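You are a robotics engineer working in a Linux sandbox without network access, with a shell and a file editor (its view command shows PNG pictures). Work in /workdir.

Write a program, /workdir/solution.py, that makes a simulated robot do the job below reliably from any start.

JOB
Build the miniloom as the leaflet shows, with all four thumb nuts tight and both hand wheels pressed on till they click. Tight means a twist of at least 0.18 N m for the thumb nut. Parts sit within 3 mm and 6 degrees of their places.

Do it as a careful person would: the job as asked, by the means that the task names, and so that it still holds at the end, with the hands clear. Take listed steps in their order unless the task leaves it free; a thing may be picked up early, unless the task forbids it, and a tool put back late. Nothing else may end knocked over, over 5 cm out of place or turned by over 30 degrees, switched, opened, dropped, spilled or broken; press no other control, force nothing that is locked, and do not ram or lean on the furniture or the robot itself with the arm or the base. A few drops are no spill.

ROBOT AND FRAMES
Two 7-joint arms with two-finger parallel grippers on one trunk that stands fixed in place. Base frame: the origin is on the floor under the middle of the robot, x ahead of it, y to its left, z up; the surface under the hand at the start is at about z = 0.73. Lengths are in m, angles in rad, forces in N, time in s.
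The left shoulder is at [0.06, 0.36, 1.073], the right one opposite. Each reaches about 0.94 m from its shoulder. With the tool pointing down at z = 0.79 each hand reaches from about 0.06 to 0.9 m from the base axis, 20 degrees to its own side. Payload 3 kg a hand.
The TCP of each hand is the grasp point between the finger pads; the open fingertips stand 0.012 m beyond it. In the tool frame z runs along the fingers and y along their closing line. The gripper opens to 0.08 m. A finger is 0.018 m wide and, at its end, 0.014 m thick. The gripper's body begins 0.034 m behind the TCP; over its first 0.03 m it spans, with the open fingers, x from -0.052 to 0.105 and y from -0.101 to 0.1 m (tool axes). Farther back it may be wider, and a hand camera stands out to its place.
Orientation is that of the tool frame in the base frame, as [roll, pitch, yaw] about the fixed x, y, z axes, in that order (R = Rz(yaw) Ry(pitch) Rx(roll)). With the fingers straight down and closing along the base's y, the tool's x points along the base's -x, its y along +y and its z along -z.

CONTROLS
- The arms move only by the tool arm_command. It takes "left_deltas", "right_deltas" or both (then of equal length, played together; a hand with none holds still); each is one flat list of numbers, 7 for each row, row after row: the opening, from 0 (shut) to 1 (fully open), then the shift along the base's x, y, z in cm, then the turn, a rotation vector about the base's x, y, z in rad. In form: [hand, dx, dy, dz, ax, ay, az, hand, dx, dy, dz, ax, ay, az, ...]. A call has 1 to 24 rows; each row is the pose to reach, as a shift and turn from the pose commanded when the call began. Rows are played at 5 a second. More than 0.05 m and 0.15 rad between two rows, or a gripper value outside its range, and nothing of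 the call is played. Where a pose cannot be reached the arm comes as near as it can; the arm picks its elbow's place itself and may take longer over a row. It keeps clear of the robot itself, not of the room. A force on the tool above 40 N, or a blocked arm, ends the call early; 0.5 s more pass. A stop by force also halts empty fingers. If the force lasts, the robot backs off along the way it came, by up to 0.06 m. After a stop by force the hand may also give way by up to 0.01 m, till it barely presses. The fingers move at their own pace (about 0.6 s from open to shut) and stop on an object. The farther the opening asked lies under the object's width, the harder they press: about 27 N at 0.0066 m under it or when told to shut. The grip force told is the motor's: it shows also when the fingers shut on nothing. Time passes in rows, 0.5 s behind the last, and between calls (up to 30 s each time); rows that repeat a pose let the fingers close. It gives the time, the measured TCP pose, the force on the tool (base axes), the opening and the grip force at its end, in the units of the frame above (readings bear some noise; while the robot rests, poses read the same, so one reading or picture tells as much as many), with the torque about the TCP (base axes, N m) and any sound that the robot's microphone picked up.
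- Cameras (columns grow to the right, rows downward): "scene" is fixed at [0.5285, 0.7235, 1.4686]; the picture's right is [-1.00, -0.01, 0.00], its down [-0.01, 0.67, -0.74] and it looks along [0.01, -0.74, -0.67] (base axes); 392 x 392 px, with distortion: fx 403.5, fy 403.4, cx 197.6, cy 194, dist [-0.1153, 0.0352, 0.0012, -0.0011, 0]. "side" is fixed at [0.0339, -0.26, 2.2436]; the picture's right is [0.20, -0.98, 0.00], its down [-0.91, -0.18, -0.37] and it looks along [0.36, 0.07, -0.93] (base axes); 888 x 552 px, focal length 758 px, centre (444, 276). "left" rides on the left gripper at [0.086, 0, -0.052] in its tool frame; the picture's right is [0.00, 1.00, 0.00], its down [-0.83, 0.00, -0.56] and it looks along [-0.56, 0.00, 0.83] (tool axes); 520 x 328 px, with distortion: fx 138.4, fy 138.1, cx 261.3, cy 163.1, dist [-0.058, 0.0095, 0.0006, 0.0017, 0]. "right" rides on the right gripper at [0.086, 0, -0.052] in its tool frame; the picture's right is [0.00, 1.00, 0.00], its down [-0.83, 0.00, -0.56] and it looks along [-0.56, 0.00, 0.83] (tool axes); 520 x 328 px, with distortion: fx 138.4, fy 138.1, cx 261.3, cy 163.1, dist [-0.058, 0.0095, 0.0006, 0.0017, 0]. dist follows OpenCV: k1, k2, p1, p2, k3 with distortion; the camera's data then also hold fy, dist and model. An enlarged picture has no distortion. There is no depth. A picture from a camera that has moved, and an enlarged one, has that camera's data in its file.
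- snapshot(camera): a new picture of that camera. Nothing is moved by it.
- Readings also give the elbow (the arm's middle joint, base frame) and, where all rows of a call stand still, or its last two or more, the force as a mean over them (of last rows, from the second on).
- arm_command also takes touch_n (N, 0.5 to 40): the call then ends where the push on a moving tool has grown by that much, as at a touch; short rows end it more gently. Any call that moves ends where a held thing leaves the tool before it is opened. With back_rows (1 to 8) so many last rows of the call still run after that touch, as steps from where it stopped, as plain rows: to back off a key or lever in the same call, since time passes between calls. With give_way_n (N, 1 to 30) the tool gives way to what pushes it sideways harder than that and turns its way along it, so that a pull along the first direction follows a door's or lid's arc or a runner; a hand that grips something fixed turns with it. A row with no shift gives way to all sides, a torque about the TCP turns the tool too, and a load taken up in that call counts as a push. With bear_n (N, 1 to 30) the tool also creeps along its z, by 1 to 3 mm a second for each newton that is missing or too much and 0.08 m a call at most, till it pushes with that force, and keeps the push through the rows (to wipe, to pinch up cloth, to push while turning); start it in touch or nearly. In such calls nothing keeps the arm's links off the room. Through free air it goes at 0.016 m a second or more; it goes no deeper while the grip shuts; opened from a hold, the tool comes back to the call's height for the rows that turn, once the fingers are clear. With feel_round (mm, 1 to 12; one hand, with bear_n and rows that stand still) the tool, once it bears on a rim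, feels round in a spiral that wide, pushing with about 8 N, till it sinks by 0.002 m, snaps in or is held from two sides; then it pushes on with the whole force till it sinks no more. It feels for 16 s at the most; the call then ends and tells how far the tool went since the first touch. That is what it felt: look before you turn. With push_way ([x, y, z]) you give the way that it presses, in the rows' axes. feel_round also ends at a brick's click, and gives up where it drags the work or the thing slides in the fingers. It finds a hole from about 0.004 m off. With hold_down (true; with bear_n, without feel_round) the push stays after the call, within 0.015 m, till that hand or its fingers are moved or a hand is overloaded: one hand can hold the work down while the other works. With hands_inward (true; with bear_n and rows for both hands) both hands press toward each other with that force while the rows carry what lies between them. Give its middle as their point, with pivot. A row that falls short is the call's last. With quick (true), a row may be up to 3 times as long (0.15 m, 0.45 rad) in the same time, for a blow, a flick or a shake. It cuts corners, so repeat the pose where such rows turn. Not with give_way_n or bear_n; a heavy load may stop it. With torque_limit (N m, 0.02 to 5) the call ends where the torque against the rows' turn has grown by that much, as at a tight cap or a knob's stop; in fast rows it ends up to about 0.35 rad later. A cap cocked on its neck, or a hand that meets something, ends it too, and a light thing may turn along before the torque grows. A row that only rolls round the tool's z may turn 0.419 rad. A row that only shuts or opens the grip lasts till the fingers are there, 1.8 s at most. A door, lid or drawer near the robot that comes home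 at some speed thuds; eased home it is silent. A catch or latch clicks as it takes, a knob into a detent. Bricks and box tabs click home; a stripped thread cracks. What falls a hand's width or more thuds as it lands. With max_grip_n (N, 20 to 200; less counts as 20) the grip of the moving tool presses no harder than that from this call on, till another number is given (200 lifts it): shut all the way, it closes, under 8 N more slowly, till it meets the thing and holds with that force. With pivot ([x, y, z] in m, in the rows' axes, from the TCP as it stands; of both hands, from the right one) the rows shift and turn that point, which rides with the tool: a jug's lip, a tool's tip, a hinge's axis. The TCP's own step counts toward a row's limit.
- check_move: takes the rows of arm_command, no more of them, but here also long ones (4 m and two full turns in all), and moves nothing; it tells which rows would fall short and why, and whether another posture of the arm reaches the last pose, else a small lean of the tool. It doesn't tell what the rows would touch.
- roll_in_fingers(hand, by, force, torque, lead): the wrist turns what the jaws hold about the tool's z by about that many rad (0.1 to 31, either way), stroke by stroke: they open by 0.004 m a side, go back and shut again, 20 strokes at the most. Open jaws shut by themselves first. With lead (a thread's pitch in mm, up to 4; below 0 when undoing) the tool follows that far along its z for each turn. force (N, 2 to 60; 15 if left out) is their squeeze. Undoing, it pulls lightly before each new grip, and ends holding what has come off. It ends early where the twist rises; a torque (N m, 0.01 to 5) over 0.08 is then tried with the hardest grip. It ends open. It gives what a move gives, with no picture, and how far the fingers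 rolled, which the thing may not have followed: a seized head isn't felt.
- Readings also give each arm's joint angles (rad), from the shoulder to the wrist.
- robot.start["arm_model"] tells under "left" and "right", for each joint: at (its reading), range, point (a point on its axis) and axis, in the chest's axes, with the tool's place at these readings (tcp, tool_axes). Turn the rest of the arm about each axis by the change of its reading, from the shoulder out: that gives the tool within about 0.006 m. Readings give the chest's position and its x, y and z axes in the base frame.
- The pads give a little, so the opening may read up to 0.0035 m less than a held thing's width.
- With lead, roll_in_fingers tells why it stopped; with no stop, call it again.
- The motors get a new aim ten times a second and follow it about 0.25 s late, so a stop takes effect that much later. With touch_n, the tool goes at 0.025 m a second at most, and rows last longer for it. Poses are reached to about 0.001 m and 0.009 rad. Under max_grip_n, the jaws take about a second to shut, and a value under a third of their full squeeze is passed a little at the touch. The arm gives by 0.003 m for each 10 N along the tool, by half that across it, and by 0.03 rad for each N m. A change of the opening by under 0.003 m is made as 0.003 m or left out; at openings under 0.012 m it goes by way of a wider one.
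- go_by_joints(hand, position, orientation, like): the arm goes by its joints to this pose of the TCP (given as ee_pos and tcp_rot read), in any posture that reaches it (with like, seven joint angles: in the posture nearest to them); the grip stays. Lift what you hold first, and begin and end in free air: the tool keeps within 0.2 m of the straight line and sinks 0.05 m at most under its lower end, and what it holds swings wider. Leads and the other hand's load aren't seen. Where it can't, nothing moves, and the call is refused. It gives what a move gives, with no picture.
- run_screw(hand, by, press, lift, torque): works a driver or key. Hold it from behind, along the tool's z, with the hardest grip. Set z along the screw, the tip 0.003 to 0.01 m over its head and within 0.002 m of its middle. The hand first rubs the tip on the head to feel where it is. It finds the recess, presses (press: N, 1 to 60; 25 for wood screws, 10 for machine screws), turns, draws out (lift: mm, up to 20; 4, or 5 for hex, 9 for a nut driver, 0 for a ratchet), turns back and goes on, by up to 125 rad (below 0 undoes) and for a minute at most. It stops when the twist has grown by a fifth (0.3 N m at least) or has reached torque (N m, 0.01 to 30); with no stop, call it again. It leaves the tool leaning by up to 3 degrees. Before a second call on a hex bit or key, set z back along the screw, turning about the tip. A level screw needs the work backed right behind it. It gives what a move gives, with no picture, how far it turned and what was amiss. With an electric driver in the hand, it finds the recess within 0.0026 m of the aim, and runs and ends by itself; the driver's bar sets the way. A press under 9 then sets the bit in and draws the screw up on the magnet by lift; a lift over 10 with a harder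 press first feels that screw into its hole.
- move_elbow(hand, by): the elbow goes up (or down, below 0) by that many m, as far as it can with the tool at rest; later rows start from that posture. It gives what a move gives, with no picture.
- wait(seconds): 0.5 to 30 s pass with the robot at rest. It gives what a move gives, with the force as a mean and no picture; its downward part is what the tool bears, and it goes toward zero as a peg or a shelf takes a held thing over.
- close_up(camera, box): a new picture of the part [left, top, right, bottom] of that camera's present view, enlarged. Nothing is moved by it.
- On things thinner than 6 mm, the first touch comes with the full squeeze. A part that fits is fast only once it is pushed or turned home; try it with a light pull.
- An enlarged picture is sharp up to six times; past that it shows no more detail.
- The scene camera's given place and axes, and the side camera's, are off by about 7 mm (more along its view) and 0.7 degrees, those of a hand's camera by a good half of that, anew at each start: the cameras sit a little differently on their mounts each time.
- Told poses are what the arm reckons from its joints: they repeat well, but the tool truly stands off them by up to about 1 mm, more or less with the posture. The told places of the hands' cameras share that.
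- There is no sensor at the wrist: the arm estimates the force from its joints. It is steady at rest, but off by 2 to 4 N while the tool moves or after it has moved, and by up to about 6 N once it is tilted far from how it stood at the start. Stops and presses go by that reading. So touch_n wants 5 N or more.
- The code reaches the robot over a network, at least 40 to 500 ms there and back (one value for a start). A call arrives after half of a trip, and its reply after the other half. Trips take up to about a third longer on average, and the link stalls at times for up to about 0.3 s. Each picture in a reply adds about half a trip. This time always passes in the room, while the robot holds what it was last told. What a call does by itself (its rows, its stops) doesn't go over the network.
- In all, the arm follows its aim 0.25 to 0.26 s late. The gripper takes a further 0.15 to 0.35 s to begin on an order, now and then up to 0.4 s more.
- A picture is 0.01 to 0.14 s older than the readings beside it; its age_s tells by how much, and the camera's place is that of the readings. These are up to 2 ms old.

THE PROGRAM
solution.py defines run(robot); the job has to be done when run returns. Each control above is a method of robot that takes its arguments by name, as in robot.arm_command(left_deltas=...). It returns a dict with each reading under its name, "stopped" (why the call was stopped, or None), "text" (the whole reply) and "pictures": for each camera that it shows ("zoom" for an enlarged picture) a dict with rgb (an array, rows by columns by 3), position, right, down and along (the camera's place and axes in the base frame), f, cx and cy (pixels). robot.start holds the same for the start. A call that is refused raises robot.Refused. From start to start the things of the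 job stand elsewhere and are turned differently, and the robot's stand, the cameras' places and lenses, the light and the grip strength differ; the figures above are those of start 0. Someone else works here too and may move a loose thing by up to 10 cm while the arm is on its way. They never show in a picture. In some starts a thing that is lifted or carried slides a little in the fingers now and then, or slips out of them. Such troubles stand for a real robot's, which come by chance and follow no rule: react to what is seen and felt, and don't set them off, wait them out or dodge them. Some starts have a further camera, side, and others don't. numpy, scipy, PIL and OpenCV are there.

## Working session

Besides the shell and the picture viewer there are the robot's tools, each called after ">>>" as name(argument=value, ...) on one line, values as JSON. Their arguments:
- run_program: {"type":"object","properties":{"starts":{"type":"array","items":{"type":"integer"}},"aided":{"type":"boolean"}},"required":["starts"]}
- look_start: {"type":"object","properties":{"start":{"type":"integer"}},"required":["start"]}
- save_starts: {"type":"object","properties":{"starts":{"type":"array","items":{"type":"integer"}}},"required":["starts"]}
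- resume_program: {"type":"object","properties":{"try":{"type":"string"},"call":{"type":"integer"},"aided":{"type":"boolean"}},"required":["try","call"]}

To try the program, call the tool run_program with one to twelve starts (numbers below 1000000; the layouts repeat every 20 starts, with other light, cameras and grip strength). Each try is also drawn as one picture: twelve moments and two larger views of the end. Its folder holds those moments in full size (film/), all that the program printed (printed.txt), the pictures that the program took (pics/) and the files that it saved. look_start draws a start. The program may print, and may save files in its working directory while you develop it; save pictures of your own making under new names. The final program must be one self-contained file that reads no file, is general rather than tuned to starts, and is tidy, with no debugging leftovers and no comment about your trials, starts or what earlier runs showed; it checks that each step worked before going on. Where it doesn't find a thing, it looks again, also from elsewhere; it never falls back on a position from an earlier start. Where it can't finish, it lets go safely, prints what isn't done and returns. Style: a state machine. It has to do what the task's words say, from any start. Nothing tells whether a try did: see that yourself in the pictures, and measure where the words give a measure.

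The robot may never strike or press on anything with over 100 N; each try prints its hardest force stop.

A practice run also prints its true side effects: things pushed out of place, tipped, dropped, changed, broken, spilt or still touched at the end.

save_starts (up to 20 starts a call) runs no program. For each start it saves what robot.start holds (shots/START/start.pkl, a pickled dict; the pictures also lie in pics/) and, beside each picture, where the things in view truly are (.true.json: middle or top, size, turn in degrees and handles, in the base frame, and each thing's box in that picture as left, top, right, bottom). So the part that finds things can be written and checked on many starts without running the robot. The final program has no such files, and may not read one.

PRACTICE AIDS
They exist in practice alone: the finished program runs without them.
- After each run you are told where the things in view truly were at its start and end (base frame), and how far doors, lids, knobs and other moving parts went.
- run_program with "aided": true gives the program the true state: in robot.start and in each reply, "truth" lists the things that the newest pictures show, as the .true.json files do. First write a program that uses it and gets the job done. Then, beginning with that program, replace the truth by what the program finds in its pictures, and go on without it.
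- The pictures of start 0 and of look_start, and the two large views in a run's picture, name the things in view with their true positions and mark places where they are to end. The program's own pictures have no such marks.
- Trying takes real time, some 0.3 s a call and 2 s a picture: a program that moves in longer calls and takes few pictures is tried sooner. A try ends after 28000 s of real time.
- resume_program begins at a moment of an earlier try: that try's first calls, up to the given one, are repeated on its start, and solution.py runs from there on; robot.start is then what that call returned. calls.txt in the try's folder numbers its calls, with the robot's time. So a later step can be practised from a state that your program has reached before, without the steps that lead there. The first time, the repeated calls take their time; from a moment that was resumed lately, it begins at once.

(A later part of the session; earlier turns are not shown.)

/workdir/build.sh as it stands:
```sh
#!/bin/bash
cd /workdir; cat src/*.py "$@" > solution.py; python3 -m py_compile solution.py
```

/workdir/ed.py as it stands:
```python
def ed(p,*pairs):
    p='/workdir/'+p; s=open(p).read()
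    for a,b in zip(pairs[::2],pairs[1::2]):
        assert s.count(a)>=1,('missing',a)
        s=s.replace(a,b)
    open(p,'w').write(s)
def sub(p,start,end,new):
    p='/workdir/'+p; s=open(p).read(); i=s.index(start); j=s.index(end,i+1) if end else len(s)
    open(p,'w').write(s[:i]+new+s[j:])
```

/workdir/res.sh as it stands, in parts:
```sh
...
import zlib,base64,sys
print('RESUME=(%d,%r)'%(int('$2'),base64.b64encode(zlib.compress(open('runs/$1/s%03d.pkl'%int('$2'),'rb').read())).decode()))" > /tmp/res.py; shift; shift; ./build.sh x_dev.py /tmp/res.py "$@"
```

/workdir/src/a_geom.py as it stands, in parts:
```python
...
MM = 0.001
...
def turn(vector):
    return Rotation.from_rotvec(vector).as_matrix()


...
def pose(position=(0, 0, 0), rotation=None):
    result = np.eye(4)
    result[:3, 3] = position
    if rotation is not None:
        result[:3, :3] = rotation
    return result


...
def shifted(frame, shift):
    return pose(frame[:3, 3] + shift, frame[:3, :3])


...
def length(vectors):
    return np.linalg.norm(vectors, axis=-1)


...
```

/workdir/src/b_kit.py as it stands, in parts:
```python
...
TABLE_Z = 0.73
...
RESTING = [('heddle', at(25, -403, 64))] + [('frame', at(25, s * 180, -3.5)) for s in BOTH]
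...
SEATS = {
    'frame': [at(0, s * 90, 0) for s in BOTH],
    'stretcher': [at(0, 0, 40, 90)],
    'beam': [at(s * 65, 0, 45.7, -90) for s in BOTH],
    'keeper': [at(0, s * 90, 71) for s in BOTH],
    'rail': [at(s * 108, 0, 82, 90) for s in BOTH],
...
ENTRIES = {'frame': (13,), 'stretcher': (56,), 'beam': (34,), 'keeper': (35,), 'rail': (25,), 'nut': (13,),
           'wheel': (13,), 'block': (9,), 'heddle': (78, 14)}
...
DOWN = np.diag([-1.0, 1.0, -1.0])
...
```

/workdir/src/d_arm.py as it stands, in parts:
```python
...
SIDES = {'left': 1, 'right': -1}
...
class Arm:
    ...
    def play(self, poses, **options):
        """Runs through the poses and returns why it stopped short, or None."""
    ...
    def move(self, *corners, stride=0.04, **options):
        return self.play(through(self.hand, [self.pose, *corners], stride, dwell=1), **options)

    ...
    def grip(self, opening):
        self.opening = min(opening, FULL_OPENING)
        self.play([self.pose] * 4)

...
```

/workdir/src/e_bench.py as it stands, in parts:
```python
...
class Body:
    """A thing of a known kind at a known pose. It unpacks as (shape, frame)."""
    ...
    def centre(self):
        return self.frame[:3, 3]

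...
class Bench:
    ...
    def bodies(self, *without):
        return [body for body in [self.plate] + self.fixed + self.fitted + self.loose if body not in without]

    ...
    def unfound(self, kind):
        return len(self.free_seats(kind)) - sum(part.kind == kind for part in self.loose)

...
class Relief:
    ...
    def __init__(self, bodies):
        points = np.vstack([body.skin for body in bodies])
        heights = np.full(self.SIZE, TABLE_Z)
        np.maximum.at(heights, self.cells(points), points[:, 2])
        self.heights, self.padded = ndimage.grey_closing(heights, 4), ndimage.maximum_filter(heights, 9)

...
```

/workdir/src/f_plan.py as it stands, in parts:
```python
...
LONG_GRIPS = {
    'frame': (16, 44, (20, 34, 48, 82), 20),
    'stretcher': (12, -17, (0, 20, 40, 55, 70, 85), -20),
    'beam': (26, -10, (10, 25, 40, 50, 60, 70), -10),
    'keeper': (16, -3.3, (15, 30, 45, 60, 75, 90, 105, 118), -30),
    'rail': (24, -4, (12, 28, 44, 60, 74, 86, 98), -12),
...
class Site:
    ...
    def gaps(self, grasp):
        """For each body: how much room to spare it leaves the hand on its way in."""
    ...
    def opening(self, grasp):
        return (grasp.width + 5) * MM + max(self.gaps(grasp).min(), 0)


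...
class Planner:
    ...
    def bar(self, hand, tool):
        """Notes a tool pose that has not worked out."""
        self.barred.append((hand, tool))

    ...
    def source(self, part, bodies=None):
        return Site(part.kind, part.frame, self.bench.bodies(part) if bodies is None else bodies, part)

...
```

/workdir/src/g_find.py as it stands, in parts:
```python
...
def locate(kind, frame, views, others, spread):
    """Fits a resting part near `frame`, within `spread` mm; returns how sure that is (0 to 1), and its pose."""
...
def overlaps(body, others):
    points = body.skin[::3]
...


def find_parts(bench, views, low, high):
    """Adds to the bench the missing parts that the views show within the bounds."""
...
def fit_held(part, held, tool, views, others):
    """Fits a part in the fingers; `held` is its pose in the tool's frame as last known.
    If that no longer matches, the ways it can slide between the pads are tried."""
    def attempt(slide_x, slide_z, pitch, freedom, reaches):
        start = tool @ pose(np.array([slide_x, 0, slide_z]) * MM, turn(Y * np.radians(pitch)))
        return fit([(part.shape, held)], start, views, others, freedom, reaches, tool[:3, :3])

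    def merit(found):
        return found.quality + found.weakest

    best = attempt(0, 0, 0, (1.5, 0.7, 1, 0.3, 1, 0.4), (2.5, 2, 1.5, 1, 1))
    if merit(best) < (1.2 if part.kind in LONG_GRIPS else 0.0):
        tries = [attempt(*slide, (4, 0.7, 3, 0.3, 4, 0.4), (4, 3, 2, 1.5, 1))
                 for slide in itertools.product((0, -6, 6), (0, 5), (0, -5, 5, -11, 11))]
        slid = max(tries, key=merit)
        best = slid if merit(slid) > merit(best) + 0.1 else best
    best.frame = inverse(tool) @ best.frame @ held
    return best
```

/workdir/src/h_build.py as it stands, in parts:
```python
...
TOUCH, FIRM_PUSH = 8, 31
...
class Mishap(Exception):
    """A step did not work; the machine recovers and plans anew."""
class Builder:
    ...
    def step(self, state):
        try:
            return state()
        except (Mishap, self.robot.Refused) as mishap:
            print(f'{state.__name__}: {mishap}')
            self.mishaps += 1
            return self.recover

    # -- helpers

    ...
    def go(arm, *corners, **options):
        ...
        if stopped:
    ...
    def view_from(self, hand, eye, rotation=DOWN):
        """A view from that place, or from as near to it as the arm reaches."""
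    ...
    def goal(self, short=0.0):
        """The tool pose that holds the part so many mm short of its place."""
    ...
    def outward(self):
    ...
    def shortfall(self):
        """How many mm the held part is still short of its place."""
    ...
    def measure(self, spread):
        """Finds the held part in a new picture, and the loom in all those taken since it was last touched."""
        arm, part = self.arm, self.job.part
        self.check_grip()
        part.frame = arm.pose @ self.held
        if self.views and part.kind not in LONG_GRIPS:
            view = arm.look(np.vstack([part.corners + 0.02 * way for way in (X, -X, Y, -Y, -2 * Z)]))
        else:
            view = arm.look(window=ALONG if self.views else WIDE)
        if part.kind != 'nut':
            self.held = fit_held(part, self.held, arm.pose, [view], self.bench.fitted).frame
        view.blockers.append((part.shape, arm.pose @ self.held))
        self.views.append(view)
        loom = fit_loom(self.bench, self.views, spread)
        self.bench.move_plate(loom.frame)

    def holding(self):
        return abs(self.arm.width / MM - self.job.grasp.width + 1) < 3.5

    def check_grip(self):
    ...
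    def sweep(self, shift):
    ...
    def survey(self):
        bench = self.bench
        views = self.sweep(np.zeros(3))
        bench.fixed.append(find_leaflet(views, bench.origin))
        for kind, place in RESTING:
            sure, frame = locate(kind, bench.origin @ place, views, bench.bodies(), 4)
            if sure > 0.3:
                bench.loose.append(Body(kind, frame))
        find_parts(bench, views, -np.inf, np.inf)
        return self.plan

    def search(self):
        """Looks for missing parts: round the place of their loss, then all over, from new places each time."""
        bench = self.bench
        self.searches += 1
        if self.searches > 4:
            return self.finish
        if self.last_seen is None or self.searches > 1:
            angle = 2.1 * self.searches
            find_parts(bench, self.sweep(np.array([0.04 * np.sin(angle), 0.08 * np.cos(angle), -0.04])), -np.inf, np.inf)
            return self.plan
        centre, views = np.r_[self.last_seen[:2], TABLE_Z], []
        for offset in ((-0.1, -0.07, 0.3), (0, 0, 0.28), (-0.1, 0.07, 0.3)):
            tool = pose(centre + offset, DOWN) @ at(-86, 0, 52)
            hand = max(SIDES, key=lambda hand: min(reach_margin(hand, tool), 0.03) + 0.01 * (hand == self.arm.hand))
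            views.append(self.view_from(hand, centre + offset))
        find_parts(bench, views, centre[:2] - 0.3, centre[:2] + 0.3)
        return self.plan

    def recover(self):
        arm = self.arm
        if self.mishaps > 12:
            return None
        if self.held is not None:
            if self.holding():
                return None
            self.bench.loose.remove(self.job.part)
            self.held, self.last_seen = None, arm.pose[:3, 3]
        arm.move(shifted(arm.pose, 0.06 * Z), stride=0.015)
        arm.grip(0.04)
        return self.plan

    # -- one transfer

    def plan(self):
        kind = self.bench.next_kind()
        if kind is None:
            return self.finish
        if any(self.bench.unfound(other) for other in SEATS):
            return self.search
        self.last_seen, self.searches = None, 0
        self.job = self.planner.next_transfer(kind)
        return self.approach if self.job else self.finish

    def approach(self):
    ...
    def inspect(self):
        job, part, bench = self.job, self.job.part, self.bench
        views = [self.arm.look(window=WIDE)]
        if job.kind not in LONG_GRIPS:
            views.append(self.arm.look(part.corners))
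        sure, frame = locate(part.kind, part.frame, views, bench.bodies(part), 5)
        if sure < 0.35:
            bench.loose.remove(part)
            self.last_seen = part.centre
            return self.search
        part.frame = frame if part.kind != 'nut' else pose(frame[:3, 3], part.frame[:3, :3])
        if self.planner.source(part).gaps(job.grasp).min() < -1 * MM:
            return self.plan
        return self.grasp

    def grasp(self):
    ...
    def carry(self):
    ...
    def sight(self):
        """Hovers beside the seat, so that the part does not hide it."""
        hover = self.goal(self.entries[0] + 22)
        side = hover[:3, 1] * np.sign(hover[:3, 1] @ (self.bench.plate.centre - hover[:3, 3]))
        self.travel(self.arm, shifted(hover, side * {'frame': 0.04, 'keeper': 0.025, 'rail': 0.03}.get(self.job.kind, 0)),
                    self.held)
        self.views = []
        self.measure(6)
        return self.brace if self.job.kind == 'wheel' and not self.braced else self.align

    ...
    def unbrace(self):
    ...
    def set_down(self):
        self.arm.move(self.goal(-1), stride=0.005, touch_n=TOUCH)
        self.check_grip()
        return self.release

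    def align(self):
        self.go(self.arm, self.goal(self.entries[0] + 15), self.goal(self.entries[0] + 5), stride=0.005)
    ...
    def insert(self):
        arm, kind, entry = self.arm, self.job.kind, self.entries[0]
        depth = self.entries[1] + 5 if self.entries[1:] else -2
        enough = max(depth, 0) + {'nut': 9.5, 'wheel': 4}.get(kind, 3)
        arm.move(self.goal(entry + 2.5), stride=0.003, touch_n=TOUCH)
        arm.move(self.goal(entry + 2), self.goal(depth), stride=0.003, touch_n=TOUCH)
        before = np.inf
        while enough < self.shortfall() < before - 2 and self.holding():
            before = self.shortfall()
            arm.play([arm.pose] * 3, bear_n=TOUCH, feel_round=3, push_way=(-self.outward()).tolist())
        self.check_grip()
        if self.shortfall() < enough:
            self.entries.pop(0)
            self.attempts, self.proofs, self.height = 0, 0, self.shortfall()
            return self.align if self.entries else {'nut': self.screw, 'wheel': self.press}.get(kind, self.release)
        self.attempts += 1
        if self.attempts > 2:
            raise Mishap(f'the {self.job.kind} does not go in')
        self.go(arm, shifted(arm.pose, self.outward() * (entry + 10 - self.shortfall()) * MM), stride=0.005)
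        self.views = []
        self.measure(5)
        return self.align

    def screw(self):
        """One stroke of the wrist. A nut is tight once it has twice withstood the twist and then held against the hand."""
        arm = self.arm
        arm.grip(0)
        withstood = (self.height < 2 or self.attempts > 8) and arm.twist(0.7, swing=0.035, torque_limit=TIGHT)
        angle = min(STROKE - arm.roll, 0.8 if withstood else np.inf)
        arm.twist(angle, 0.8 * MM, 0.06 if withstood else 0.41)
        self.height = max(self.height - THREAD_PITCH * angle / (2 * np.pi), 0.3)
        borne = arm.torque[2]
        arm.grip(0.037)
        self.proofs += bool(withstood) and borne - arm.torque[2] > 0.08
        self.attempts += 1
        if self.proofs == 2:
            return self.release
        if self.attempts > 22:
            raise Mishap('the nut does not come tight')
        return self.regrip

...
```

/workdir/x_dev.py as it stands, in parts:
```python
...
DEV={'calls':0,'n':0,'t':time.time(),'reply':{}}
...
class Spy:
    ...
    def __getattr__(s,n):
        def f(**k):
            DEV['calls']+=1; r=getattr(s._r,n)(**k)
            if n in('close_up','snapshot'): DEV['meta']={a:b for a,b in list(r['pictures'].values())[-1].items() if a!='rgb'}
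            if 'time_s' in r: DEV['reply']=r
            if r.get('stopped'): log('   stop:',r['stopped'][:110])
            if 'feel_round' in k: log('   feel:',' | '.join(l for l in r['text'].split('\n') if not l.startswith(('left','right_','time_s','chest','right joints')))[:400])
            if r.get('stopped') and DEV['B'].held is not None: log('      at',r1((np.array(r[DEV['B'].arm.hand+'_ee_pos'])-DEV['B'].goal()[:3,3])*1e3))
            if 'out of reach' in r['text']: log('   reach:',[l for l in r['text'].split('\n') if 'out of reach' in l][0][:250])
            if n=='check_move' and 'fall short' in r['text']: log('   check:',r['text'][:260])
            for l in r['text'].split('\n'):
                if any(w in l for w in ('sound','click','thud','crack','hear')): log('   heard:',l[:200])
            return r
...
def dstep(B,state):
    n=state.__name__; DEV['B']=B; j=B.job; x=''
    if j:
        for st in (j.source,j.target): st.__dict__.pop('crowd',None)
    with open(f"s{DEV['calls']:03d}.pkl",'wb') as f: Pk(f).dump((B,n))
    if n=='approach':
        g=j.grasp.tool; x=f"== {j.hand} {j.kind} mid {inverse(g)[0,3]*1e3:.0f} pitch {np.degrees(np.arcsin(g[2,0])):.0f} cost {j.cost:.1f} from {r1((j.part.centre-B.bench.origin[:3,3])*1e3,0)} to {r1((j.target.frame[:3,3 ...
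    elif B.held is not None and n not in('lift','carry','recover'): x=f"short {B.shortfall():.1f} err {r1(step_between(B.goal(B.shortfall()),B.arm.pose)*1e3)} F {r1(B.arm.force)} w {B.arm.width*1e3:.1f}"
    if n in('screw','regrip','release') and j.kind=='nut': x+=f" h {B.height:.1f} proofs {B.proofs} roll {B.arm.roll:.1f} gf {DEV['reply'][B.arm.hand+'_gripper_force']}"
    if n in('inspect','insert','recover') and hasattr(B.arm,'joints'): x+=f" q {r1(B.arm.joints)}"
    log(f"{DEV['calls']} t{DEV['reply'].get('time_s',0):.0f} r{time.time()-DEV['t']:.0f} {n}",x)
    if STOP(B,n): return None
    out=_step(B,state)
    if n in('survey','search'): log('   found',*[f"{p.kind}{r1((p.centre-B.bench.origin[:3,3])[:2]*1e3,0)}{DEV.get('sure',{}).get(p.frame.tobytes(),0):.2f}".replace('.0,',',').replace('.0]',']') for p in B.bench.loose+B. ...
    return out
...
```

```bash
cd /workdir && cat > /tmp/p.py <<'E'
from ed import *
H='src/h_build.py'
ed(H,"""        if part.kind != 'nut':
            self.held = fit_held(part, self.held, arm.pose, [view], self.bench.fitted).frame
""","""        self.held = fit_held(part, self.held, arm.pose, [view], self.bench.fitted).frame
""",
"""side * {'frame': 0.04, 'keeper': 0.025, 'rail': 0.03}.get(self.job.kind, 0)),
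                    self.held)""","""side * 0.04 * (self.job.kind == 'frame')), self.held)""",
"""            return self.recover

""","""            return self.recover if self.mishaps < 25 else None

""",
"""        if any(self.bench.unfound(other) for other in SEATS):
            return self.search
        self.last_seen, self.searches = None, 0
""","""        if self.last_seen is not None or self.bench.unfound(kind):
            return self.search
        self.searches = self.setbacks = 0
""",
"""        self.arm.move(self.goal(-1), stride=0.005, touch_n=TOUCH)
        self.check_grip()
""","""        self.arm.move(self.goal(-1), stride=0.005, touch_n=TOUCH)
        if self.job.kind in ('frame', 'wheel', 'heddle'):
            self.feel_in(4)
        self.check_grip()
""",
"""        before = np.inf
        while enough < self.shortfall() < before - 2 and self.holding():
            before = self.shortfall()
            arm.play([arm.pose] * 3, bear_n=TOUCH, feel_round=3, push_way=(-self.outward()).tolist())
""","""        self.feel_in(enough)
""",
"""    def holding(self):""","""    def feel_in(self, enough):
        \"\"\"While the part rests on a rim and still gets on, feels round for the opening.\"\"\"
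        before = np.inf
        while enough < self.shortfall() < before - 2 and self.holding():
            before = self.shortfall()
            self.arm.play([self.arm.pose] * 3, bear_n=TOUCH, feel_round=3, push_way=(-self.outward()).tolist())

    def holding(self):""",
"""        if self.proofs == 2:
            return self.release
        if self.attempts > 22:
            raise Mishap('the nut does not come tight')
        return self.regrip""","""        return self.release if self.proofs == 2 or self.attempts > 22 else self.regrip""",
"""        find_parts(bench, views, -np.inf, np.inf)
        return self.plan
""","""        find_parts(bench, views, -np.inf, np.inf)
        return self.search if any(map(bench.unfound, SEATS)) else self.plan
""")
sub(H,"        self.searches += 1\n","    # -- one transfer",'''        self.searches += 1
        centre, self.last_seen = self.last_seen, None
        if self.searches > 2:
            return self.finish
        if centre is None:
            angle = 2.1 * self.searches
            find_parts(bench, self.sweep(np.array([0.04 * np.sin(angle), 0.08 * np.cos(angle), -0.04])), -np.inf, np.inf)
            return self.plan
        views = self.look_round(centre)
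        for kind, place in RESTING:
            part = Body(kind, bench.origin @ place)
            if bench.unfound(kind) and not overlaps(part, bench.loose):
                sure, part.frame = locate(kind, part.frame, views, bench.bodies(), 4)
                if sure > 0.5:
                    bench.loose.append(part)
        find_parts(bench, views, centre[:2] - 0.3, centre[:2] + 0.3)
        return self.plan

    def look_round(self, centre):
        """Views of a place on the table from four sides."""
        hand, views = 'left' if centre[1] > 0 else 'right', []
        for yaw in (0.9, 0.1, -0.7, -1.6):
            swing = turn(Z * yaw * SIDES[hand])
            views.append(self.view_from(hand, np.r_[centre[:2], TABLE_Z] + swing @ (-0.11, 0, 0.33), swing @ DOWN))
        return views

    def recover(self):
        arm = self.arm
        if self.held is not None:
            if self.holding():
                return self.withdraw
            self.bench.loose.remove(self.job.part)
            self.held, self.last_seen = None, carry(arm.pose, self.held[:3, 3])
        arm.move(shifted(arm.pose, 0.06 * Z), stride=0.015)
        arm.grip(0.04)
        self.unbrace()
        return self.plan if self.planner else self.find_plate

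    def withdraw(self):
        """Backs a held part away to try again; the second time, it goes back to where it came from."""
        job, arm = self.job, self.arm
        self.setbacks += 1
        if self.setbacks > 4:
            return None
        if length(arm.pose[:3, 3] - self.goal()[:3, 3]) < (ENTRIES[job.kind][0] + 8) * MM:
            self.go(arm, shifted(arm.pose, self.outward() * (ENTRIES[job.kind][0] + 10 - self.shortfall()) * MM), stride=0.005)
        if self.setbacks == 2:
            self.planner.bar(job.hand, job.target.frame @ job.grasp.tool)
            job.target = job.source
        return self.carry

''')
ed(H,"""        if self.planner.source(part).gaps(job.grasp).min() < -1 * MM:""","""        job.source = self.planner.source(part)
        if job.source.gaps(job.grasp).min() < -1 * MM:""")
ed('src/g_find.py',"(1.2 if part.kind in LONG_GRIPS else 0.0)","1.2")
ed('src/e_bench.py',"self.heights, self.padded = ndimage.grey_closing(heights, 4), ndimage.maximum_filter(heights, 9)","self.heights = ndimage.grey_closing(heights, 4)\n        self.padded = np.maximum(ndimage.maximum_filter(heights, 9), TABLE_Z + 0.045)")
ed('x_dev.py',"if a!='rgb'}\n","if a!='rgb'}; DEV['meta']['truth']=r.get('truth')\n","and n not in('lift','carry','recover')","and n not in('lift','carry','recover','withdraw')")
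E
python3 /tmp/p.py 2>&1 || (cp /tmp/p.py ./_p.py && python3 _p.py; rm _p.py); ./build.sh x_dev.py && sed -n '/def search/,/def look_round/p' src/h_build.py | head -12
```

```text
    def search(self):
        """Looks for missing parts: round the place of their loss, then all over, from new places each time."""
        bench = self.bench
        self.searches += 1
        centre, self.last_seen = self.last_seen, None
        if self.searches > 2:
            return self.finish
        if centre is None:
            angle = 2.1 * self.searches
            find_parts(bench, self.sweep(np.array([0.04 * np.sin(angle), 0.08 * np.cos(angle), -0.04])), -np.inf, np.inf)
            return self.plan
        views = self.look_round(centre)
```

>>> run_program(starts=[33,34,35,36,37,38,39,40,41,42,43,44], aided=true)

```text
start 33: the program ran to its end; ended at 1646 s after 790 calls; force stops 0; side effects: none; picture: runs/024_start33/film.png
truly, at the start (base frame, m): side frame middle [0.58, 0.145, 0.79], turned -90.0 degrees; keeper strip middle [0.562, 0.204, 0.735], turned -87.0 degrees; cross rail middle [0.577, 0.251, 0.736], turned 0.0 degrees; loom beam middle [0.643, 0.304, 0.743], turned -95.0 degrees; heddle block middle [0.473, 0.108, 0.76], turned 80.0 degrees; side frame middle [0.58, -0.215, 0.79], turned -90.0 degrees; keeper strip middle [0.609, -0.269, 0.735], turned -94.0 degrees; cross rail middle [0.597, -0.322, 0.736], turned 2.0 degrees; loom beam middle [0.565, -0.384, 0.743], turned -91.0 degrees; heddle block middle [0.383, -0.122, 0.76], turned -178.0 degrees; stretcher middle [0.568, 0.424, 0.745], turned -164.0 degrees; small heddle middle [0.58, -0.438, 0.773], turned 0.0 degrees; thumb nut middle [0.419, 0.249, 0.736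], turned 15.0 degrees; thumb nut middle [0.377, 0.068, 0.736], turned -65.0 degrees; hand wheel middle [0.4, 0.34, 0.761], turned 90.0 degrees; thumb nut middle [0.398, -0.357, 0.736], turned -17.0 degrees
truly, at the end (base frame, m): side frame middle [0.555, 0.065, 0.794], turned -89.0 degrees; keeper strip middle [0.554, 0.065, 0.821], turned -89.0 degrees; cross rail middle [0.449, -0.027, 0.832], turned -88.0 degrees; loom beam middle [0.492, -0.032, 0.795], turned 1.0 degrees; heddle block middle [0.554, 0.065, 0.848], turned 91.0 degrees; side frame middle [0.559, -0.114, 0.794], turned -89.0 degrees; keeper strip middle [0.559, -0.115, 0.821], turned 91.0 degrees; cross rail middle [0.665, -0.023, 0.832], turned -89.0 degrees; loom beam middle [0.622, -0.029, 0.795], turned 1.0 degrees; heddle block middle [0.551, -0.166, 0.738], turned -99.0 degrees; stretcher middle [0.557, -0.025, 0.775], turned 91.0 degrees; small heddle middle [0.557, -0.023, 0.836], turned 91.0 degrees; thumb nut middle [0.447, 0.063, 0.844], turned -128.0 degrees; thumb nut middle [0.663, 0.068, 0.844], turned 155.0 degrees; hand wheel middle [0.624, -0.132, 0.795], turned 1.0 degrees; thumb nut middle [0.451, -0.117, 0.844], turned -24.0 degrees
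lift: stopped in row 5 (right hand): the held thing left the tool; the commanded pose is now the measured one
brace: stopped in row 8 (left hand): the force on the tool changed by as much as was asked; the commanded pose now lies on the row's line, as far along as the tool got
not fitted: []

start 34: the program ran to its end; ended at 1110 s after 600 calls; force stops 0; side effects: none; picture: runs/024_start34/film.png
truly, at the start (base frame, m): side frame middle [0.58, 0.095, 0.79], turned -90.0 degrees; keeper strip middle [0.64, 0.147, 0.735], turned 97.0 degrees; cross rail middle [0.564, 0.207, 0.736], turned 1.0 degrees; loom beam middle [0.546, 0.27, 0.743], turned -100.0 degrees; heddle block middle [0.424, 0.208, 0.76], turned 121.0 degrees; side frame middle [0.58, -0.265, 0.79], turned -90.0 degrees; keeper strip middle [0.566, -0.553, 0.735], turned 97.0 degrees; cross rail middle [0.7, -0.36, 0.736], turned 12.0 degrees; loom beam middle [0.576, -0.437, 0.743], turned -90.0 degrees; heddle block middle [0.429, -0.412, 0.76], turned 163.0 degrees; stretcher middle [0.495, 0.337, 0.745], turned 4.0 degrees; small heddle middle [0.58, -0.488, 0.773], turned 0.0 degrees; thumb nut middle [0.374, -0.037, 0.736], turned -151.0 degrees; thumb nut middle [0.361, 0.33, 0.736], turned 111.0 degrees; hand wheel middle [0.4, 0.29, 0.761], turned 90.0 degrees; thumb nut middle [0.416, -0.323, 0.736], turned 57.0 degrees
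truly, at the end (base frame, m): side frame middle [0.551, 0.009, 0.794], turned -89.0 degrees; keeper strip middle [0.551, 0.008, 0.821], turned -89.0 degrees; cross rail middle [0.445, -0.084, 0.832], turned -89.0 degrees; loom beam middle [0.488, -0.089, 0.795], turned 1.0 degrees; heddle block middle [0.424, 0.208, 0.76], turned 121.0 degrees; side frame middle [0.554, -0.171, 0.794], turned -89.0 degrees; keeper strip middle [0.555, -0.171, 0.821], turned -89.0 degrees; cross rail middle [0.66, -0.08, 0.832], turned 91.0 degrees; loom beam middle [0.618, -0.087, 0.795], turned 1.0 degrees; heddle block middle [0.429, -0.412, 0.76], turned 163.0 degrees; stretcher middle [0.553, -0.082, 0.775], turned -89.0 degrees; small heddle middle [0.499, -0.489, 0.772], turned 1.0 degrees; thumb nut middle [0.374, -0.037, 0.736], turned -151.0 degrees; thumb nut middle [0.361, 0.33, 0.736], turned 111.0 degrees; hand wheel middle [0.4, 0.29, 0.761], turned 90.0 degrees; thumb nut middle [0.446, -0.173, 0.844], turned 93.0 degrees
grasp: the rail is not in the fingers
not fitted: ['nut', 'nut', 'wheel', 'wheel', 'block', 'block', 'heddle']

start 35: the program ran to its end; ended at 1142 s after 555 calls; force stops 0; side effects: none; picture: runs/024_start35/film.png
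truly, at the start (base frame, m): side frame middle [0.48, 0.195, 0.79], turned -90.0 degrees; keeper strip middle [0.5, 0.25, 0.735], turned -90.0 degrees; cross rail middle [0.441, 0.293, 0.736], turned -2.0 degrees; loom beam middle [0.452, 0.369, 0.743], turned -83.0 degrees; heddle block middle [0.307, 0.269, 0.76], turned 169.0 degrees; side frame middle [0.48, -0.165, 0.79], turned -90.0 degrees; keeper strip middle [0.496, -0.211, 0.735], turned -89.0 degrees; cross rail middle [0.506, -0.469, 0.736], turned -165.0 degrees; loom beam middle [0.476, -0.332, 0.743], turned -89.0 degrees; heddle block middle [0.481, -0.27, 0.76], turned -109.0 degrees; stretcher middle [0.496, 0.461, 0.745], turned -177.0 degrees; small heddle middle [0.48, -0.388, 0.773], turned 0.0 degrees; thumb nut middle [0.348, 0.452, 0.736], turned -116.0 degrees; thumb nut middle [0.283, 0.119, 0.736], turned -90.0 degrees; hand wheel middle [0.3, 0.39, 0.761], turned 90.0 degrees; thumb nut middle [0.343, -0.431, 0.736], turned -90.0 degrees
truly, at the end (base frame, m): side frame middle [0.455, 0.103, 0.794], turned -89.0 degrees; keeper strip middle [0.455, 0.104, 0.821], turned -89.0 degrees; cross rail middle [0.348, 0.012, 0.832], turned -89.0 degrees; loom beam middle [0.392, 0.006, 0.795], turned 1.0 degrees; heddle block middle [0.307, 0.269, 0.76], turned 169.0 degrees; side frame middle [0.458, -0.077, 0.794], turned -89.0 degrees; keeper strip middle [0.458, -0.076, 0.821], turned -89.0 degrees; cross rail middle [0.565, 0.015, 0.832], turned -89.0 degrees; loom beam middle [0.522, 0.008, 0.795], turned 1.0 degrees; heddle block middle [0.481, -0.27, 0.76], turned -109.0 degrees; stretcher middle [0.456, 0.014, 0.775], turned 91.0 degrees; small heddle middle [0.401, -0.388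, 0.772], turned 0.0 degrees; thumb nut middle [0.348, 0.452, 0.736], turned -116.0 degrees; thumb nut middle [0.35, -0.078, 0.844], turned 162.0 degrees; hand wheel middle [0.3, 0.39, 0.761], turned 90.0 degrees; thumb nut middle [0.343, -0.431, 0.736], turned -90.0 degrees
not fitted: ['nut', 'nut', 'wheel', 'wheel', 'block', 'block', 'heddle']

start 36: the program ran to its end; ended at 1396 s after 759 calls; force stops 0; side effects: none; picture: runs/024_start36/film.png
truly, at the start (base frame, m): side frame middle [0.63, 0.095, 0.79], turned -90.0 degrees; keeper strip middle [0.634, 0.147, 0.735], turned -89.0 degrees; cross rail middle [0.618, 0.191, 0.736], turned 2.0 degrees; loom beam middle [0.659, 0.269, 0.743], turned -92.0 degrees; heddle block middle [0.524, 0.252, 0.76], turned -19.0 degrees; side frame middle [0.63, -0.265, 0.79], turned -90.0 degrees; keeper strip middle [0.657, -0.311, 0.735], turned -91.0 degrees; cross rail middle [0.542, -0.579, 0.736], turned 10.0 degrees; loom beam middle [0.732, -0.395, 0.743], turned -77.0 degrees; heddle block middle [0.414, -0.19, 0.76], turned -142.0 degrees; stretcher middle [0.63, 0.318, 0.747], turned 0.0 degrees; small heddle middle [0.63, -0.488, 0.773], turned 0.0 degrees; thumb nut middle [0.434, 0.23, 0.736], turned 140.0 degrees; thumb nut middle [0.43, -0.04, 0.736], turned -142.0 degrees; hand wheel middle [0.45, 0.29, 0.761], turned 90.0 degrees; thumb nut middle [0.522, -0.388, 0.736], turned -128.0 degrees
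truly, at the end (base frame, m): side frame middle [0.609, 0.019, 0.794], turned -89.0 degrees; keeper strip middle [0.608, 0.019, 0.821], turned 91.0 degrees; cross rail middle [0.501, -0.073, 0.832], turned -90.0 degrees; loom beam middle [0.544, -0.078, 0.795], turned 1.0 degrees; heddle block middle [0.608, 0.019, 0.847], turned -89.0 degrees; side frame middle [0.61, -0.161, 0.794], turned -89.0 degrees; keeper strip middle [0.611, -0.162, 0.821], turned 91.0 degrees; cross rail middle [0.717, -0.071, 0.832], turned 90.0 degrees; loom beam middle [0.675, -0.076, 0.795], turned 0.0 degrees; heddle block middle [0.611, -0.162, 0.847], turned -89.0 degrees; stretcher middle [0.61, -0.072, 0.775], turned -90.0 degrees; small heddle middle [0.61, -0.071, 0.841], turned 91.0 degrees; thumb nut middle [0.501, 0.018, 0.844], turned 172.0 degrees; thumb nut middle [0.717, 0.02, 0.844], turned -61.0 degrees; hand wheel middle [0.676, -0.18, 0.795], turned 0.0 degrees; thumb nut middle [0.718, -0.16, 0.844], turned 30.0 degrees
not fitted: []

start 37: the program ran to its end; ended at 1464 s after 760 calls; force stops 0; side effects: none; picture: runs/024_start37/film.png
truly, at the start (base frame, m): side frame middle [0.58, 0.145, 0.79], turned -90.0 degrees; keeper strip middle [0.548, 0.18, 0.735], turned -90.0 degrees; cross rail middle [0.382, 0.01, 0.736], turned 97.0 degrees; loom beam middle [0.685, 0.281, 0.743], turned -88.0 degrees; heddle block middle [0.576, 0.231, 0.76], turned -48.0 degrees; side frame middle [0.58, -0.215, 0.79], turned -90.0 degrees; keeper strip middle [0.521, -0.537, 0.735], turned -86.0 degrees; cross rail middle [0.616, -0.27, 0.736], turned 5.0 degrees; loom beam middle [0.568, -0.394, 0.743], turned -84.0 degrees; heddle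 block middle [0.475, -0.325, 0.76], turned 119.0 degrees; stretcher middle [0.558, 0.411, 0.745], turned -20.0 degrees; small heddle middle [0.58, -0.438, 0.773], turned 0.0 degrees; thumb nut middle [0.47, 0.311, 0.736], turned -18.0 degrees; thumb nut middle [0.375, 0.181, 0.736], turned -164.0 degrees; hand wheel middle [0.4, 0.34, 0.761], turned 90.0 degrees; thumb nut middle [0.371, -0.133, 0.736], turned 2.0 degrees
truly, at the end (base frame, m): side frame middle [0.549, 0.072, 0.794], turned -87.0 degrees; keeper strip middle [0.549, 0.072, 0.821], turned -87.0 degrees; cross rail middle [0.652, -0.013, 0.832], turned 87.0 degrees; loom beam middle [0.488, -0.027, 0.795], turned 3.0 degrees; heddle block middle [0.549, 0.072, 0.847], turned -87.0 degrees; side frame middle [0.558, -0.108, 0.794], turned -87.0 degrees; keeper strip middle [0.558, -0.107, 0.821], turned -87.0 degrees; cross rail middle [0.446, -0.023, 0.832], turned 93.0 degrees; loom beam middle [0.619, -0.021, 0.795], turned 3.0 degrees; heddle block middle [0.558, -0.107, 0.847], turned 93.0 degrees; stretcher middle [0.554, -0.017, 0.775], turned -87.0 degrees; small heddle middle [0.553, -0.02, 0.841], turned 93.0 degrees; thumb nut middle [0.45, -0.113, 0.844], turned -111.0 degrees; thumb nut middle [0.441, 0.067, 0.844], turned -176.0 degrees; hand wheel middle [0.624, -0.125, 0.795], turned 3.0 degrees; thumb nut middle [0.657, 0.077, 0.844], turned 37.0 degrees
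grasp: the hand touched something over the keeper
not fitted: []

start 38: the program ran to its end; ended at 1371 s after 736 calls; force stops 0; side effects: none; picture: runs/024_start38/film.png
truly, at the start (base frame, m): side frame middle [0.68, 0.145, 0.79], turned -90.0 degrees; keeper strip middle [0.707, 0.204, 0.735], turned -92.0 degrees; cross rail middle [0.718, 0.11, 0.736], turned -179.0 degrees; loom beam middle [0.617, 0.261, 0.743], turned -84.0 degrees; heddle block middle [0.47, -0.048, 0.76], turned 155.0 degrees; side frame middle [0.68, -0.215, 0.79], turned -90.0 degrees; keeper strip middle [0.656, -0.276, 0.735], turned -88.0 degrees; cross rail middle [0.68, -0.318, 0.736], turned 0.0 degrees; loom beam middle [0.659, -0.366, 0.743], turned -92.0 degrees; heddle block middle [0.597, -0.58, 0.76], turned 76.0 degrees; stretcher middle [0.699, 0.412, 0.745], turned -5.0 degrees; small heddle middle [0.68, -0.438, 0.773], turned 0.0 degrees; thumb nut middle [0.479, 0.081, 0.736], turned 47.0 degrees; thumb nut middle [0.623, 0.33, 0.736], turned -48.0 degrees; hand wheel middle [0.5, 0.34, 0.761], turned 90.0 degrees; thumb nut middle [0.679, -0.494, 0.736], turned 144.0 degrees
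truly, at the end (base frame, m): side frame middle [0.654, -0.116, 0.794], turned -90.0 degrees; keeper strip middle [0.655, 0.064, 0.821], turned -90.0 degrees; cross rail middle [0.762, -0.027, 0.832], turned -91.0 degrees; loom beam middle [0.59, -0.033, 0.795], turned 0.0 degrees; heddle block middle [0.47, -0.048, 0.76], turned 155.0 degrees; side frame middle [0.656, 0.064, 0.794], turned -90.0 degrees; keeper strip middle [0.654, -0.116, 0.821], turned 89.0 degrees; cross rail middle [0.546, -0.026, 0.832], turned 90.0 degrees; loom beam middle [0.72, -0.032, 0.795], turned -1.0 degrees; heddle block middle [0.597, -0.58, 0.76], turned 76.0 degrees; stretcher middle [0.655, -0.027, 0.775], turned -90.0 degrees; small heddle middle [0.762, -0.438, 0.772], turned 0.0 degrees; thumb nut middle [0.764, 0.063, 0.844], turned -112.0 degrees; thumb nut middle [0.548, 0.065, 0.844], turned 153.0 degrees; hand wheel middle [0.719, -0.135, 0.795], turned -1.0 degrees; thumb nut middle [0.762, -0.117, 0.844], turned 81.0 degrees
brace: stopped in row 9 (left hand): the force on the tool changed by as much as was asked; the commanded pose now lies on the row's line, as far along as the tool got
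not fitted: ['block', 'block', 'heddle']

start 39: the program ran to its end; ended at 1466 s after 782 calls; force stops 0; side effects: none; picture: runs/024_start39/film.png
truly, at the start (base frame, m): side frame middle [0.63, 0.145, 0.79], turned -90.0 degrees; keeper strip middle [0.637, 0.221, 0.735], turned -89.0 degrees; cross rail middle [0.586, 0.268, 0.736], turned 0.0 degrees; loom beam middle [0.66, 0.316, 0.743], turned -93.0 degrees; heddle block middle [0.504, 0.108, 0.76], turned 101.0 degrees; side frame middle [0.63, -0.215, 0.79], turned -90.0 degrees; keeper strip middle [0.583, -0.263, 0.735], turned -90.0 degrees; cross rail middle [0.65, -0.32, 0.736], turned 0.0 degrees; loom beam middle [0.619, -0.377, 0.743], turned -83.0 degrees; heddle block middle [0.406, -0.223, 0.76], turned -127.0 degrees; stretcher middle [0.602, 0.409, 0.745], turned 18.0 degrees; small heddle middle [0.63, -0.438, 0.773], turned 0.0 degrees; thumb nut middle [0.512, 0.324, 0.736], turned 34.0 degrees; thumb nut middle [0.401, 0.137, 0.736], turned -15.0 degrees; hand wheel middle [0.45, 0.34, 0.761], turned 90.0 degrees; thumb nut middle [0.476, -0.548, 0.736], turned -50.0 degrees
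truly, at the end (base frame, m): side frame middle [0.606, 0.067, 0.794], turned -89.0 degrees; keeper strip middle [0.606, 0.067, 0.821], turned -89.0 degrees; cross rail middle [0.5, -0.024, 0.832], turned -89.0 degrees; loom beam middle [0.542, -0.031, 0.795], turned 1.0 degrees; heddle block middle [0.504, 0.108, 0.76], turned 101.0 degrees; side frame middle [0.608, -0.113, 0.794], turned -89.0 degrees; keeper strip middle [0.609, -0.113, 0.821], turned -89.0 degrees; cross rail middle [0.715, -0.021, 0.832], turned 91.0 degrees; loom beam middle [0.672, -0.028, 0.795], turned 1.0 degrees; heddle block middle [0.406, -0.223, 0.76], turned -127.0 degrees; stretcher middle [0.607, -0.023, 0.775], turned 91.0 degrees; small heddle middle [0.665, -0.438, 0.773], turned 0.0 degrees; thumb nut middle [0.714, 0.068, 0.844], turned -63.0 degrees; thumb nut middle [0.498, 0.065, 0.844], turned -121.0 degrees; hand wheel middle [0.544, -0.134, 0.795], turned 1.0 degrees; thumb nut middle [0.5, -0.114, 0.844], turned -24.0 degrees
brace: stopped in row 9 (left hand): the force on the tool changed by as much as was asked; the commanded pose now lies on the row's line, as far along as the tool got
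not fitted: ['block', 'block', 'heddle']

start 40: the program ran to its end; ended at 1658 s after 830 calls; force stops 0; side effects: none; picture: runs/024_start40/film.png
truly, at the start (base frame, m): side frame middle [0.68, 0.045, 0.79], turned -90.0 degrees; keeper strip middle [0.691, 0.093, 0.735], turned -87.0 degrees; cross rail middle [0.703, 0.141, 0.736], turned 1.0 degrees; loom beam middle [0.703, 0.22, 0.743], turned -97.0 degrees; heddle block middle [0.602, 0.313, 0.76], turned -46.0 degrees; side frame middle [0.68, -0.315, 0.79], turned -90.0 degrees; keeper strip middle [0.657, -0.39, 0.735], turned 79.0 degrees; cross rail middle [0.753, -0.667, 0.736], turned 151.0 degrees; loom beam middle [0.679, -0.474, 0.743], turned -101.0 degrees; heddle block middle [0.505, -0.468, 0.76], turned 53.0 degrees; stretcher middle [0.68, 0.268, 0.747], turned 0.0 degrees; small heddle middle [0.68, -0.538, 0.773], turned 0.0 degrees; thumb nut middle [0.473, -0.066, 0.736], turned -161.0 degrees; thumb nut middle [0.481, -0.122, 0.736], turned -179.0 degrees; hand wheel middle [0.5, 0.24, 0.761], turned 90.0 degrees; thumb nut middle [0.498, -0.61, 0.736], turned -148.0 degrees
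truly, at the end (base frame, m): side frame middle [0.655, -0.029, 0.794], turned -90.0 degrees; keeper strip middle [0.655, -0.03, 0.821], turned 90.0 degrees; cross rail middle [0.763, -0.12, 0.832], turned 90.0 degrees; loom beam middle [0.59, -0.125, 0.795], turned 0.0 degrees; heddle block middle [0.655, -0.029, 0.847], turned -90.0 degrees; side frame middle [0.655, -0.209, 0.794], turned -90.0 degrees; keeper strip middle [0.655, -0.209, 0.821], turned 90.0 degrees; cross rail middle [0.547, -0.12, 0.832], turned -90.0 degrees; loom beam middle [0.72, -0.125, 0.795], turned 0.0 degrees; heddle block middle [0.655, -0.209, 0.847], turned 90.0 degrees; stretcher middle [0.655, -0.12, 0.775], turned 90.0 degrees; small heddle middle [0.761, -0.537, 0.772], turned 0.0 degrees; thumb nut middle [0.763, -0.209, 0.844], turned -125.0 degrees; thumb nut middle [0.763, -0.029, 0.844], turned -96.0 degrees; hand wheel middle [0.72, -0.228, 0.795], turned 0.0 degrees; thumb nut middle [0.547, -0.029, 0.844], turned -166.0 degrees
brace: stopped in row 9 (left hand): the force on the tool changed by as much as was asked; the commanded pose now lies on the row's line, as far along as the tool got
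insert: the block does not go in
not fitted: ['heddle']

start 41: the program ran to its end; ended at 1445 s after 806 calls; force stops 0; side effects: none; picture: runs/024_start41/film.png
truly, at the start (base frame, m): side frame middle [0.63, 0.145, 0.79], turned -90.0 degrees; keeper strip middle [0.674, 0.423, 0.735], turned 103.0 degrees; cross rail middle [0.727, 0.193, 0.736], turned -2.0 degrees; loom beam middle [0.68, 0.305, 0.743], turned -90.0 degrees; heddle block middle [0.604, 0.108, 0.76], turned -84.0 degrees; side frame middle [0.63, -0.215, 0.79], turned -90.0 degrees; keeper strip middle [0.61, -0.271, 0.735], turned -88.0 degrees; cross rail middle [0.687, -0.542, 0.736], turned -29.0 degrees; loom beam middle [0.658, -0.36, 0.743], turned -75.0 degrees; heddle block middle [0.437, -0.498, 0.76], turned 160.0 degrees; stretcher middle [0.63, 0.368, 0.747], turned 0.0 degrees; small heddle middle [0.63, -0.438, 0.773], turned 0.0 degrees; thumb nut middle [0.501, 0.328, 0.736], turned 81.0 degrees; thumb nut middle [0.511, 0.407, 0.736], turned 59.0 degrees; hand wheel middle [0.45, 0.34, 0.761], turned 90.0 degrees; thumb nut middle [0.497, -0.578, 0.736], turned -83.0 degrees
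truly, at the end (base frame, m): side frame middle [0.603, 0.069, 0.794], turned 91.0 degrees; keeper strip middle [0.603, 0.069, 0.821], turned -89.0 degrees; cross rail middle [0.497, -0.023, 0.832], turned -89.0 degrees; loom beam middle [0.539, -0.029, 0.795], turned 1.0 degrees; heddle block middle [0.604, 0.108, 0.76], turned -84.0 degrees; side frame middle [0.606, -0.111, 0.794], turned -89.0 degrees; keeper strip middle [0.605, -0.112, 0.821], turned -89.0 degrees; cross rail middle [0.712, -0.02, 0.832], turned -89.0 degrees; loom beam middle [0.67, -0.026, 0.795], turned 1.0 degrees; heddle block middle [0.471, -0.516, 0.738], turned 157.0 degrees; stretcher middle [0.604, -0.022, 0.775], turned 91.0 degrees; small heddle middle [0.63, -0.438, 0.773], turned 0.0 degrees; thumb nut middle [0.495, 0.067, 0.844], turned 28.0 degrees; thumb nut middle [0.711, 0.07, 0.844], turned 94.0 degrees; hand wheel middle [0.541, -0.132, 0.795], turned 1.0 degrees; thumb nut middle [0.498, -0.113, 0.844], turned -1.0 degrees
grasp: the hand touched something over the nut
brace: stopped in row 9 (left hand): the force on the tool changed by as much as was asked; the commanded pose now lies on the row's line, as far along as the tool got
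not fitted: ['block', 'block', 'heddle']

start 42: the program ran to its end; ended at 1472 s after 773 calls; force stops 0; side effects: none; picture: runs/024_start42/film.png
truly, at the start (base frame, m): side frame middle [0.53, 0.045, 0.79], turned -90.0 degrees; keeper strip middle [0.508, 0.103, 0.735], turned -83.0 degrees; cross rail middle [0.592, 0.158, 0.736], turned -1.0 degrees; loom beam middle [0.5, 0.217, 0.743], turned -88.0 degrees; heddle block middle [0.388, 0.3, 0.76], turned -155.0 degrees; side frame middle [0.53, -0.315, 0.79], turned -90.0 degrees; keeper strip middle [0.442, -0.361, 0.735], turned -89.0 degrees; cross rail middle [0.485, -0.419, 0.736], turned 174.0 degrees; loom beam middle [0.524, -0.48, 0.743], turned -90.0 degrees; heddle block middle [0.343, -0.152, 0.76], turned 164.0 degrees; stretcher middle [0.53, 0.268, 0.747], turned 0.0 degrees; small heddle middle [0.53, -0.538, 0.773], turned 0.0 degrees; thumb nut middle [0.319, 0.113, 0.736], turned -13.0 degrees; thumb nut middle [0.332, -0.038, 0.736], turned -44.0 degrees; hand wheel middle [0.35, 0.24, 0.761], turned 90.0 degrees; thumb nut middle [0.689, -0.433, 0.736], turned -17.0 degrees
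truly, at the end (base frame, m): side frame middle [0.507, -0.039, 0.794], turned -91.0 degrees; keeper strip middle [0.507, -0.039, 0.821], turned -91.0 degrees; cross rail middle [0.613, -0.13, 0.832], turned -91.0 degrees; loom beam middle [0.44, -0.134, 0.795], turned -1.0 degrees; heddle block middle [0.504, -0.219, 0.847], turned 89.0 degrees; side frame middle [0.504, -0.219, 0.794], turned -91.0 degrees; keeper strip middle [0.504, -0.219, 0.821], turned -91.0 degrees; cross rail middle [0.397, -0.127, 0.832], turned -91.0 degrees; loom beam middle [0.571, -0.136, 0.795], turned -1.0 degrees; heddle block middle [0.507, -0.039, 0.847], turned -91.0 degrees; stretcher middle [0.506, -0.129, 0.775], turned -91.0 degrees; small heddle middle [0.505, -0.129, 0.841], turned 89.0 degrees; thumb nut middle [0.399, -0.037, 0.844], turned 14.0 degrees; thumb nut middle [0.615, -0.041, 0.844], turned -153.0 degrees; hand wheel middle [0.569, -0.239, 0.795], turned -1.0 degrees; thumb nut middle [0.612, -0.221, 0.844], turned 143.0 degrees
not fitted: []

start 43: the program ran to its end; ended at 1520 s after 858 calls; force stops 0; side effects: none; picture: runs/024_start43/film.png
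truly, at the start (base frame, m): side frame middle [0.43, 0.245, 0.79], turned -90.0 degrees; keeper strip middle [0.423, 0.294, 0.735], turned -88.0 degrees; cross rail middle [0.42, 0.349, 0.736], turned 2.0 degrees; loom beam middle [0.524, 0.418, 0.743], turned -87.0 degrees; heddle block middle [0.229, 0.077, 0.76], turned -54.0 degrees; side frame middle [0.43, -0.115, 0.79], turned -90.0 degrees; keeper strip middle [0.389, -0.168, 0.735], turned -91.0 degrees; cross rail middle [0.383, -0.217, 0.736], turned -7.0 degrees; loom beam middle [0.524, -0.287, 0.743], turned -90.0 degrees; heddle block middle [0.245, -0.237, 0.76], turned -139.0 degrees; stretcher middle [0.43, 0.468, 0.747], turned 0.0 degrees; small heddle middle [0.43, -0.338, 0.773], turned 0.0 degrees; thumb nut middle [0.226, 0.2, 0.736], turned 171.0 degrees; thumb nut middle [0.26, 0.314, 0.736], turned 122.0 degrees; hand wheel middle [0.25, 0.44, 0.761], turned 90.0 degrees; thumb nut middle [0.326, -0.284, 0.736], turned 105.0 degrees
truly, at the end (base frame, m): side frame middle [0.405, 0.156, 0.794], turned -90.0 degrees; keeper strip middle [0.405, 0.155, 0.821], turned -91.0 degrees; cross rail middle [0.297, 0.067, 0.832], turned -90.0 degrees; loom beam middle [0.34, 0.061, 0.795], turned 0.0 degrees; heddle block middle [0.212, 0.072, 0.76], turned 0.0 degrees; side frame middle [0.404, -0.023, 0.794], turned -90.0 degrees; keeper strip middle [0.404, -0.024, 0.821], turned 90.0 degrees; cross rail middle [0.512, 0.066, 0.832], turned 89.0 degrees; loom beam middle [0.47, 0.059, 0.795], turned 0.0 degrees; heddle block middle [0.245, -0.237, 0.76], turned -139.0 degrees; stretcher middle [0.405, 0.066, 0.775], turned -90.0 degrees; small heddle middle [0.465, -0.338, 0.773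], turned 0.0 degrees; thumb nut middle [0.297, 0.157, 0.844], turned -102.0 degrees; thumb nut middle [0.296, -0.022, 0.844], turned -35.0 degrees; hand wheel middle [0.25, 0.44, 0.761], turned 90.0 degrees; thumb nut middle [0.513, 0.155, 0.844], turned -171.0 degrees
grasp: the hand touched something over the keeper
not fitted: ['wheel', 'block', 'block', 'heddle']

start 44: the program ran to its end; ended at 1687 s after 882 calls; force stops 0; side effects: none; picture: runs/024_start44/film.png
truly, at the start (base frame, m): side frame middle [0.58, 0.145, 0.79], turned -90.0 degrees; keeper strip middle [0.593, 0.102, 0.735], turned -92.0 degrees; cross rail middle [0.691, 0.254, 0.736], turned -6.0 degrees; loom beam middle [0.552, 0.32, 0.743], turned -95.0 degrees; heddle block middle [0.375, 0.055, 0.76], turned 108.0 degrees; side frame middle [0.58, -0.215, 0.79], turned -90.0 degrees; keeper strip middle [0.583, -0.275, 0.735], turned -82.0 degrees; cross rail middle [0.572, -0.334, 0.736], turned 0.0 degrees; loom beam middle [0.603, -0.39, 0.743], turned -85.0 degrees; heddle block middle [0.375, -0.139, 0.76], turned -28.0 degrees; stretcher middle [0.58, 0.368, 0.747], turned 0.0 degrees; small heddle middle [0.58, -0.438, 0.773], turned 0.0 degrees; thumb nut middle [0.743, 0.173, 0.736], turned 102.0 degrees; thumb nut middle [0.445, 0.401, 0.736], turned 167.0 degrees; hand wheel middle [0.4, 0.34, 0.761], turned 90.0 degrees; thumb nut middle [0.376, 0.01, 0.736], turned 68.0 degrees
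truly, at the end (base frame, m): side frame middle [0.556, -0.115, 0.794], turned -88.0 degrees; keeper strip middle [0.551, 0.064, 0.821], turned 92.0 degrees; cross rail middle [0.446, -0.027, 0.832], turned -88.0 degrees; loom beam middle [0.489, -0.033, 0.795], turned 2.0 degrees; heddle block middle [0.551, 0.064, 0.847], turned 92.0 degrees; side frame middle [0.551, 0.065, 0.794], turned -88.0 degrees; keeper strip middle [0.557, -0.114, 0.821], turned -88.0 degrees; cross rail middle [0.662, -0.021, 0.832], turned -88.0 degrees; loom beam middle [0.619, -0.029, 0.795], turned 1.0 degrees; heddle block middle [0.556, -0.114, 0.847], turned -88.0 degrees; stretcher middle [0.554, -0.025, 0.775], turned -89.0 degrees; small heddle middle [0.572, -0.43, 0.773], turned 0.0 degrees; thumb nut middle [0.449, -0.118, 0.844], turned 2.0 degrees; thumb nut middle [0.444, 0.062, 0.844], turned 56.0 degrees; hand wheel middle [0.493, -0.136, 0.795], turned -178.0 degrees; thumb nut middle [0.659, 0.068, 0.844], turned -32.0 degrees
brace: stopped in row 8 (left hand): the force on the tool changed by as much as was asked; the commanded pose now lies on the row's line, as far along as the tool got
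sight: stopped in row 4 (right hand): the held thing left the tool; the commanded pose is now the measured one
not fitted: ['heddle']
```

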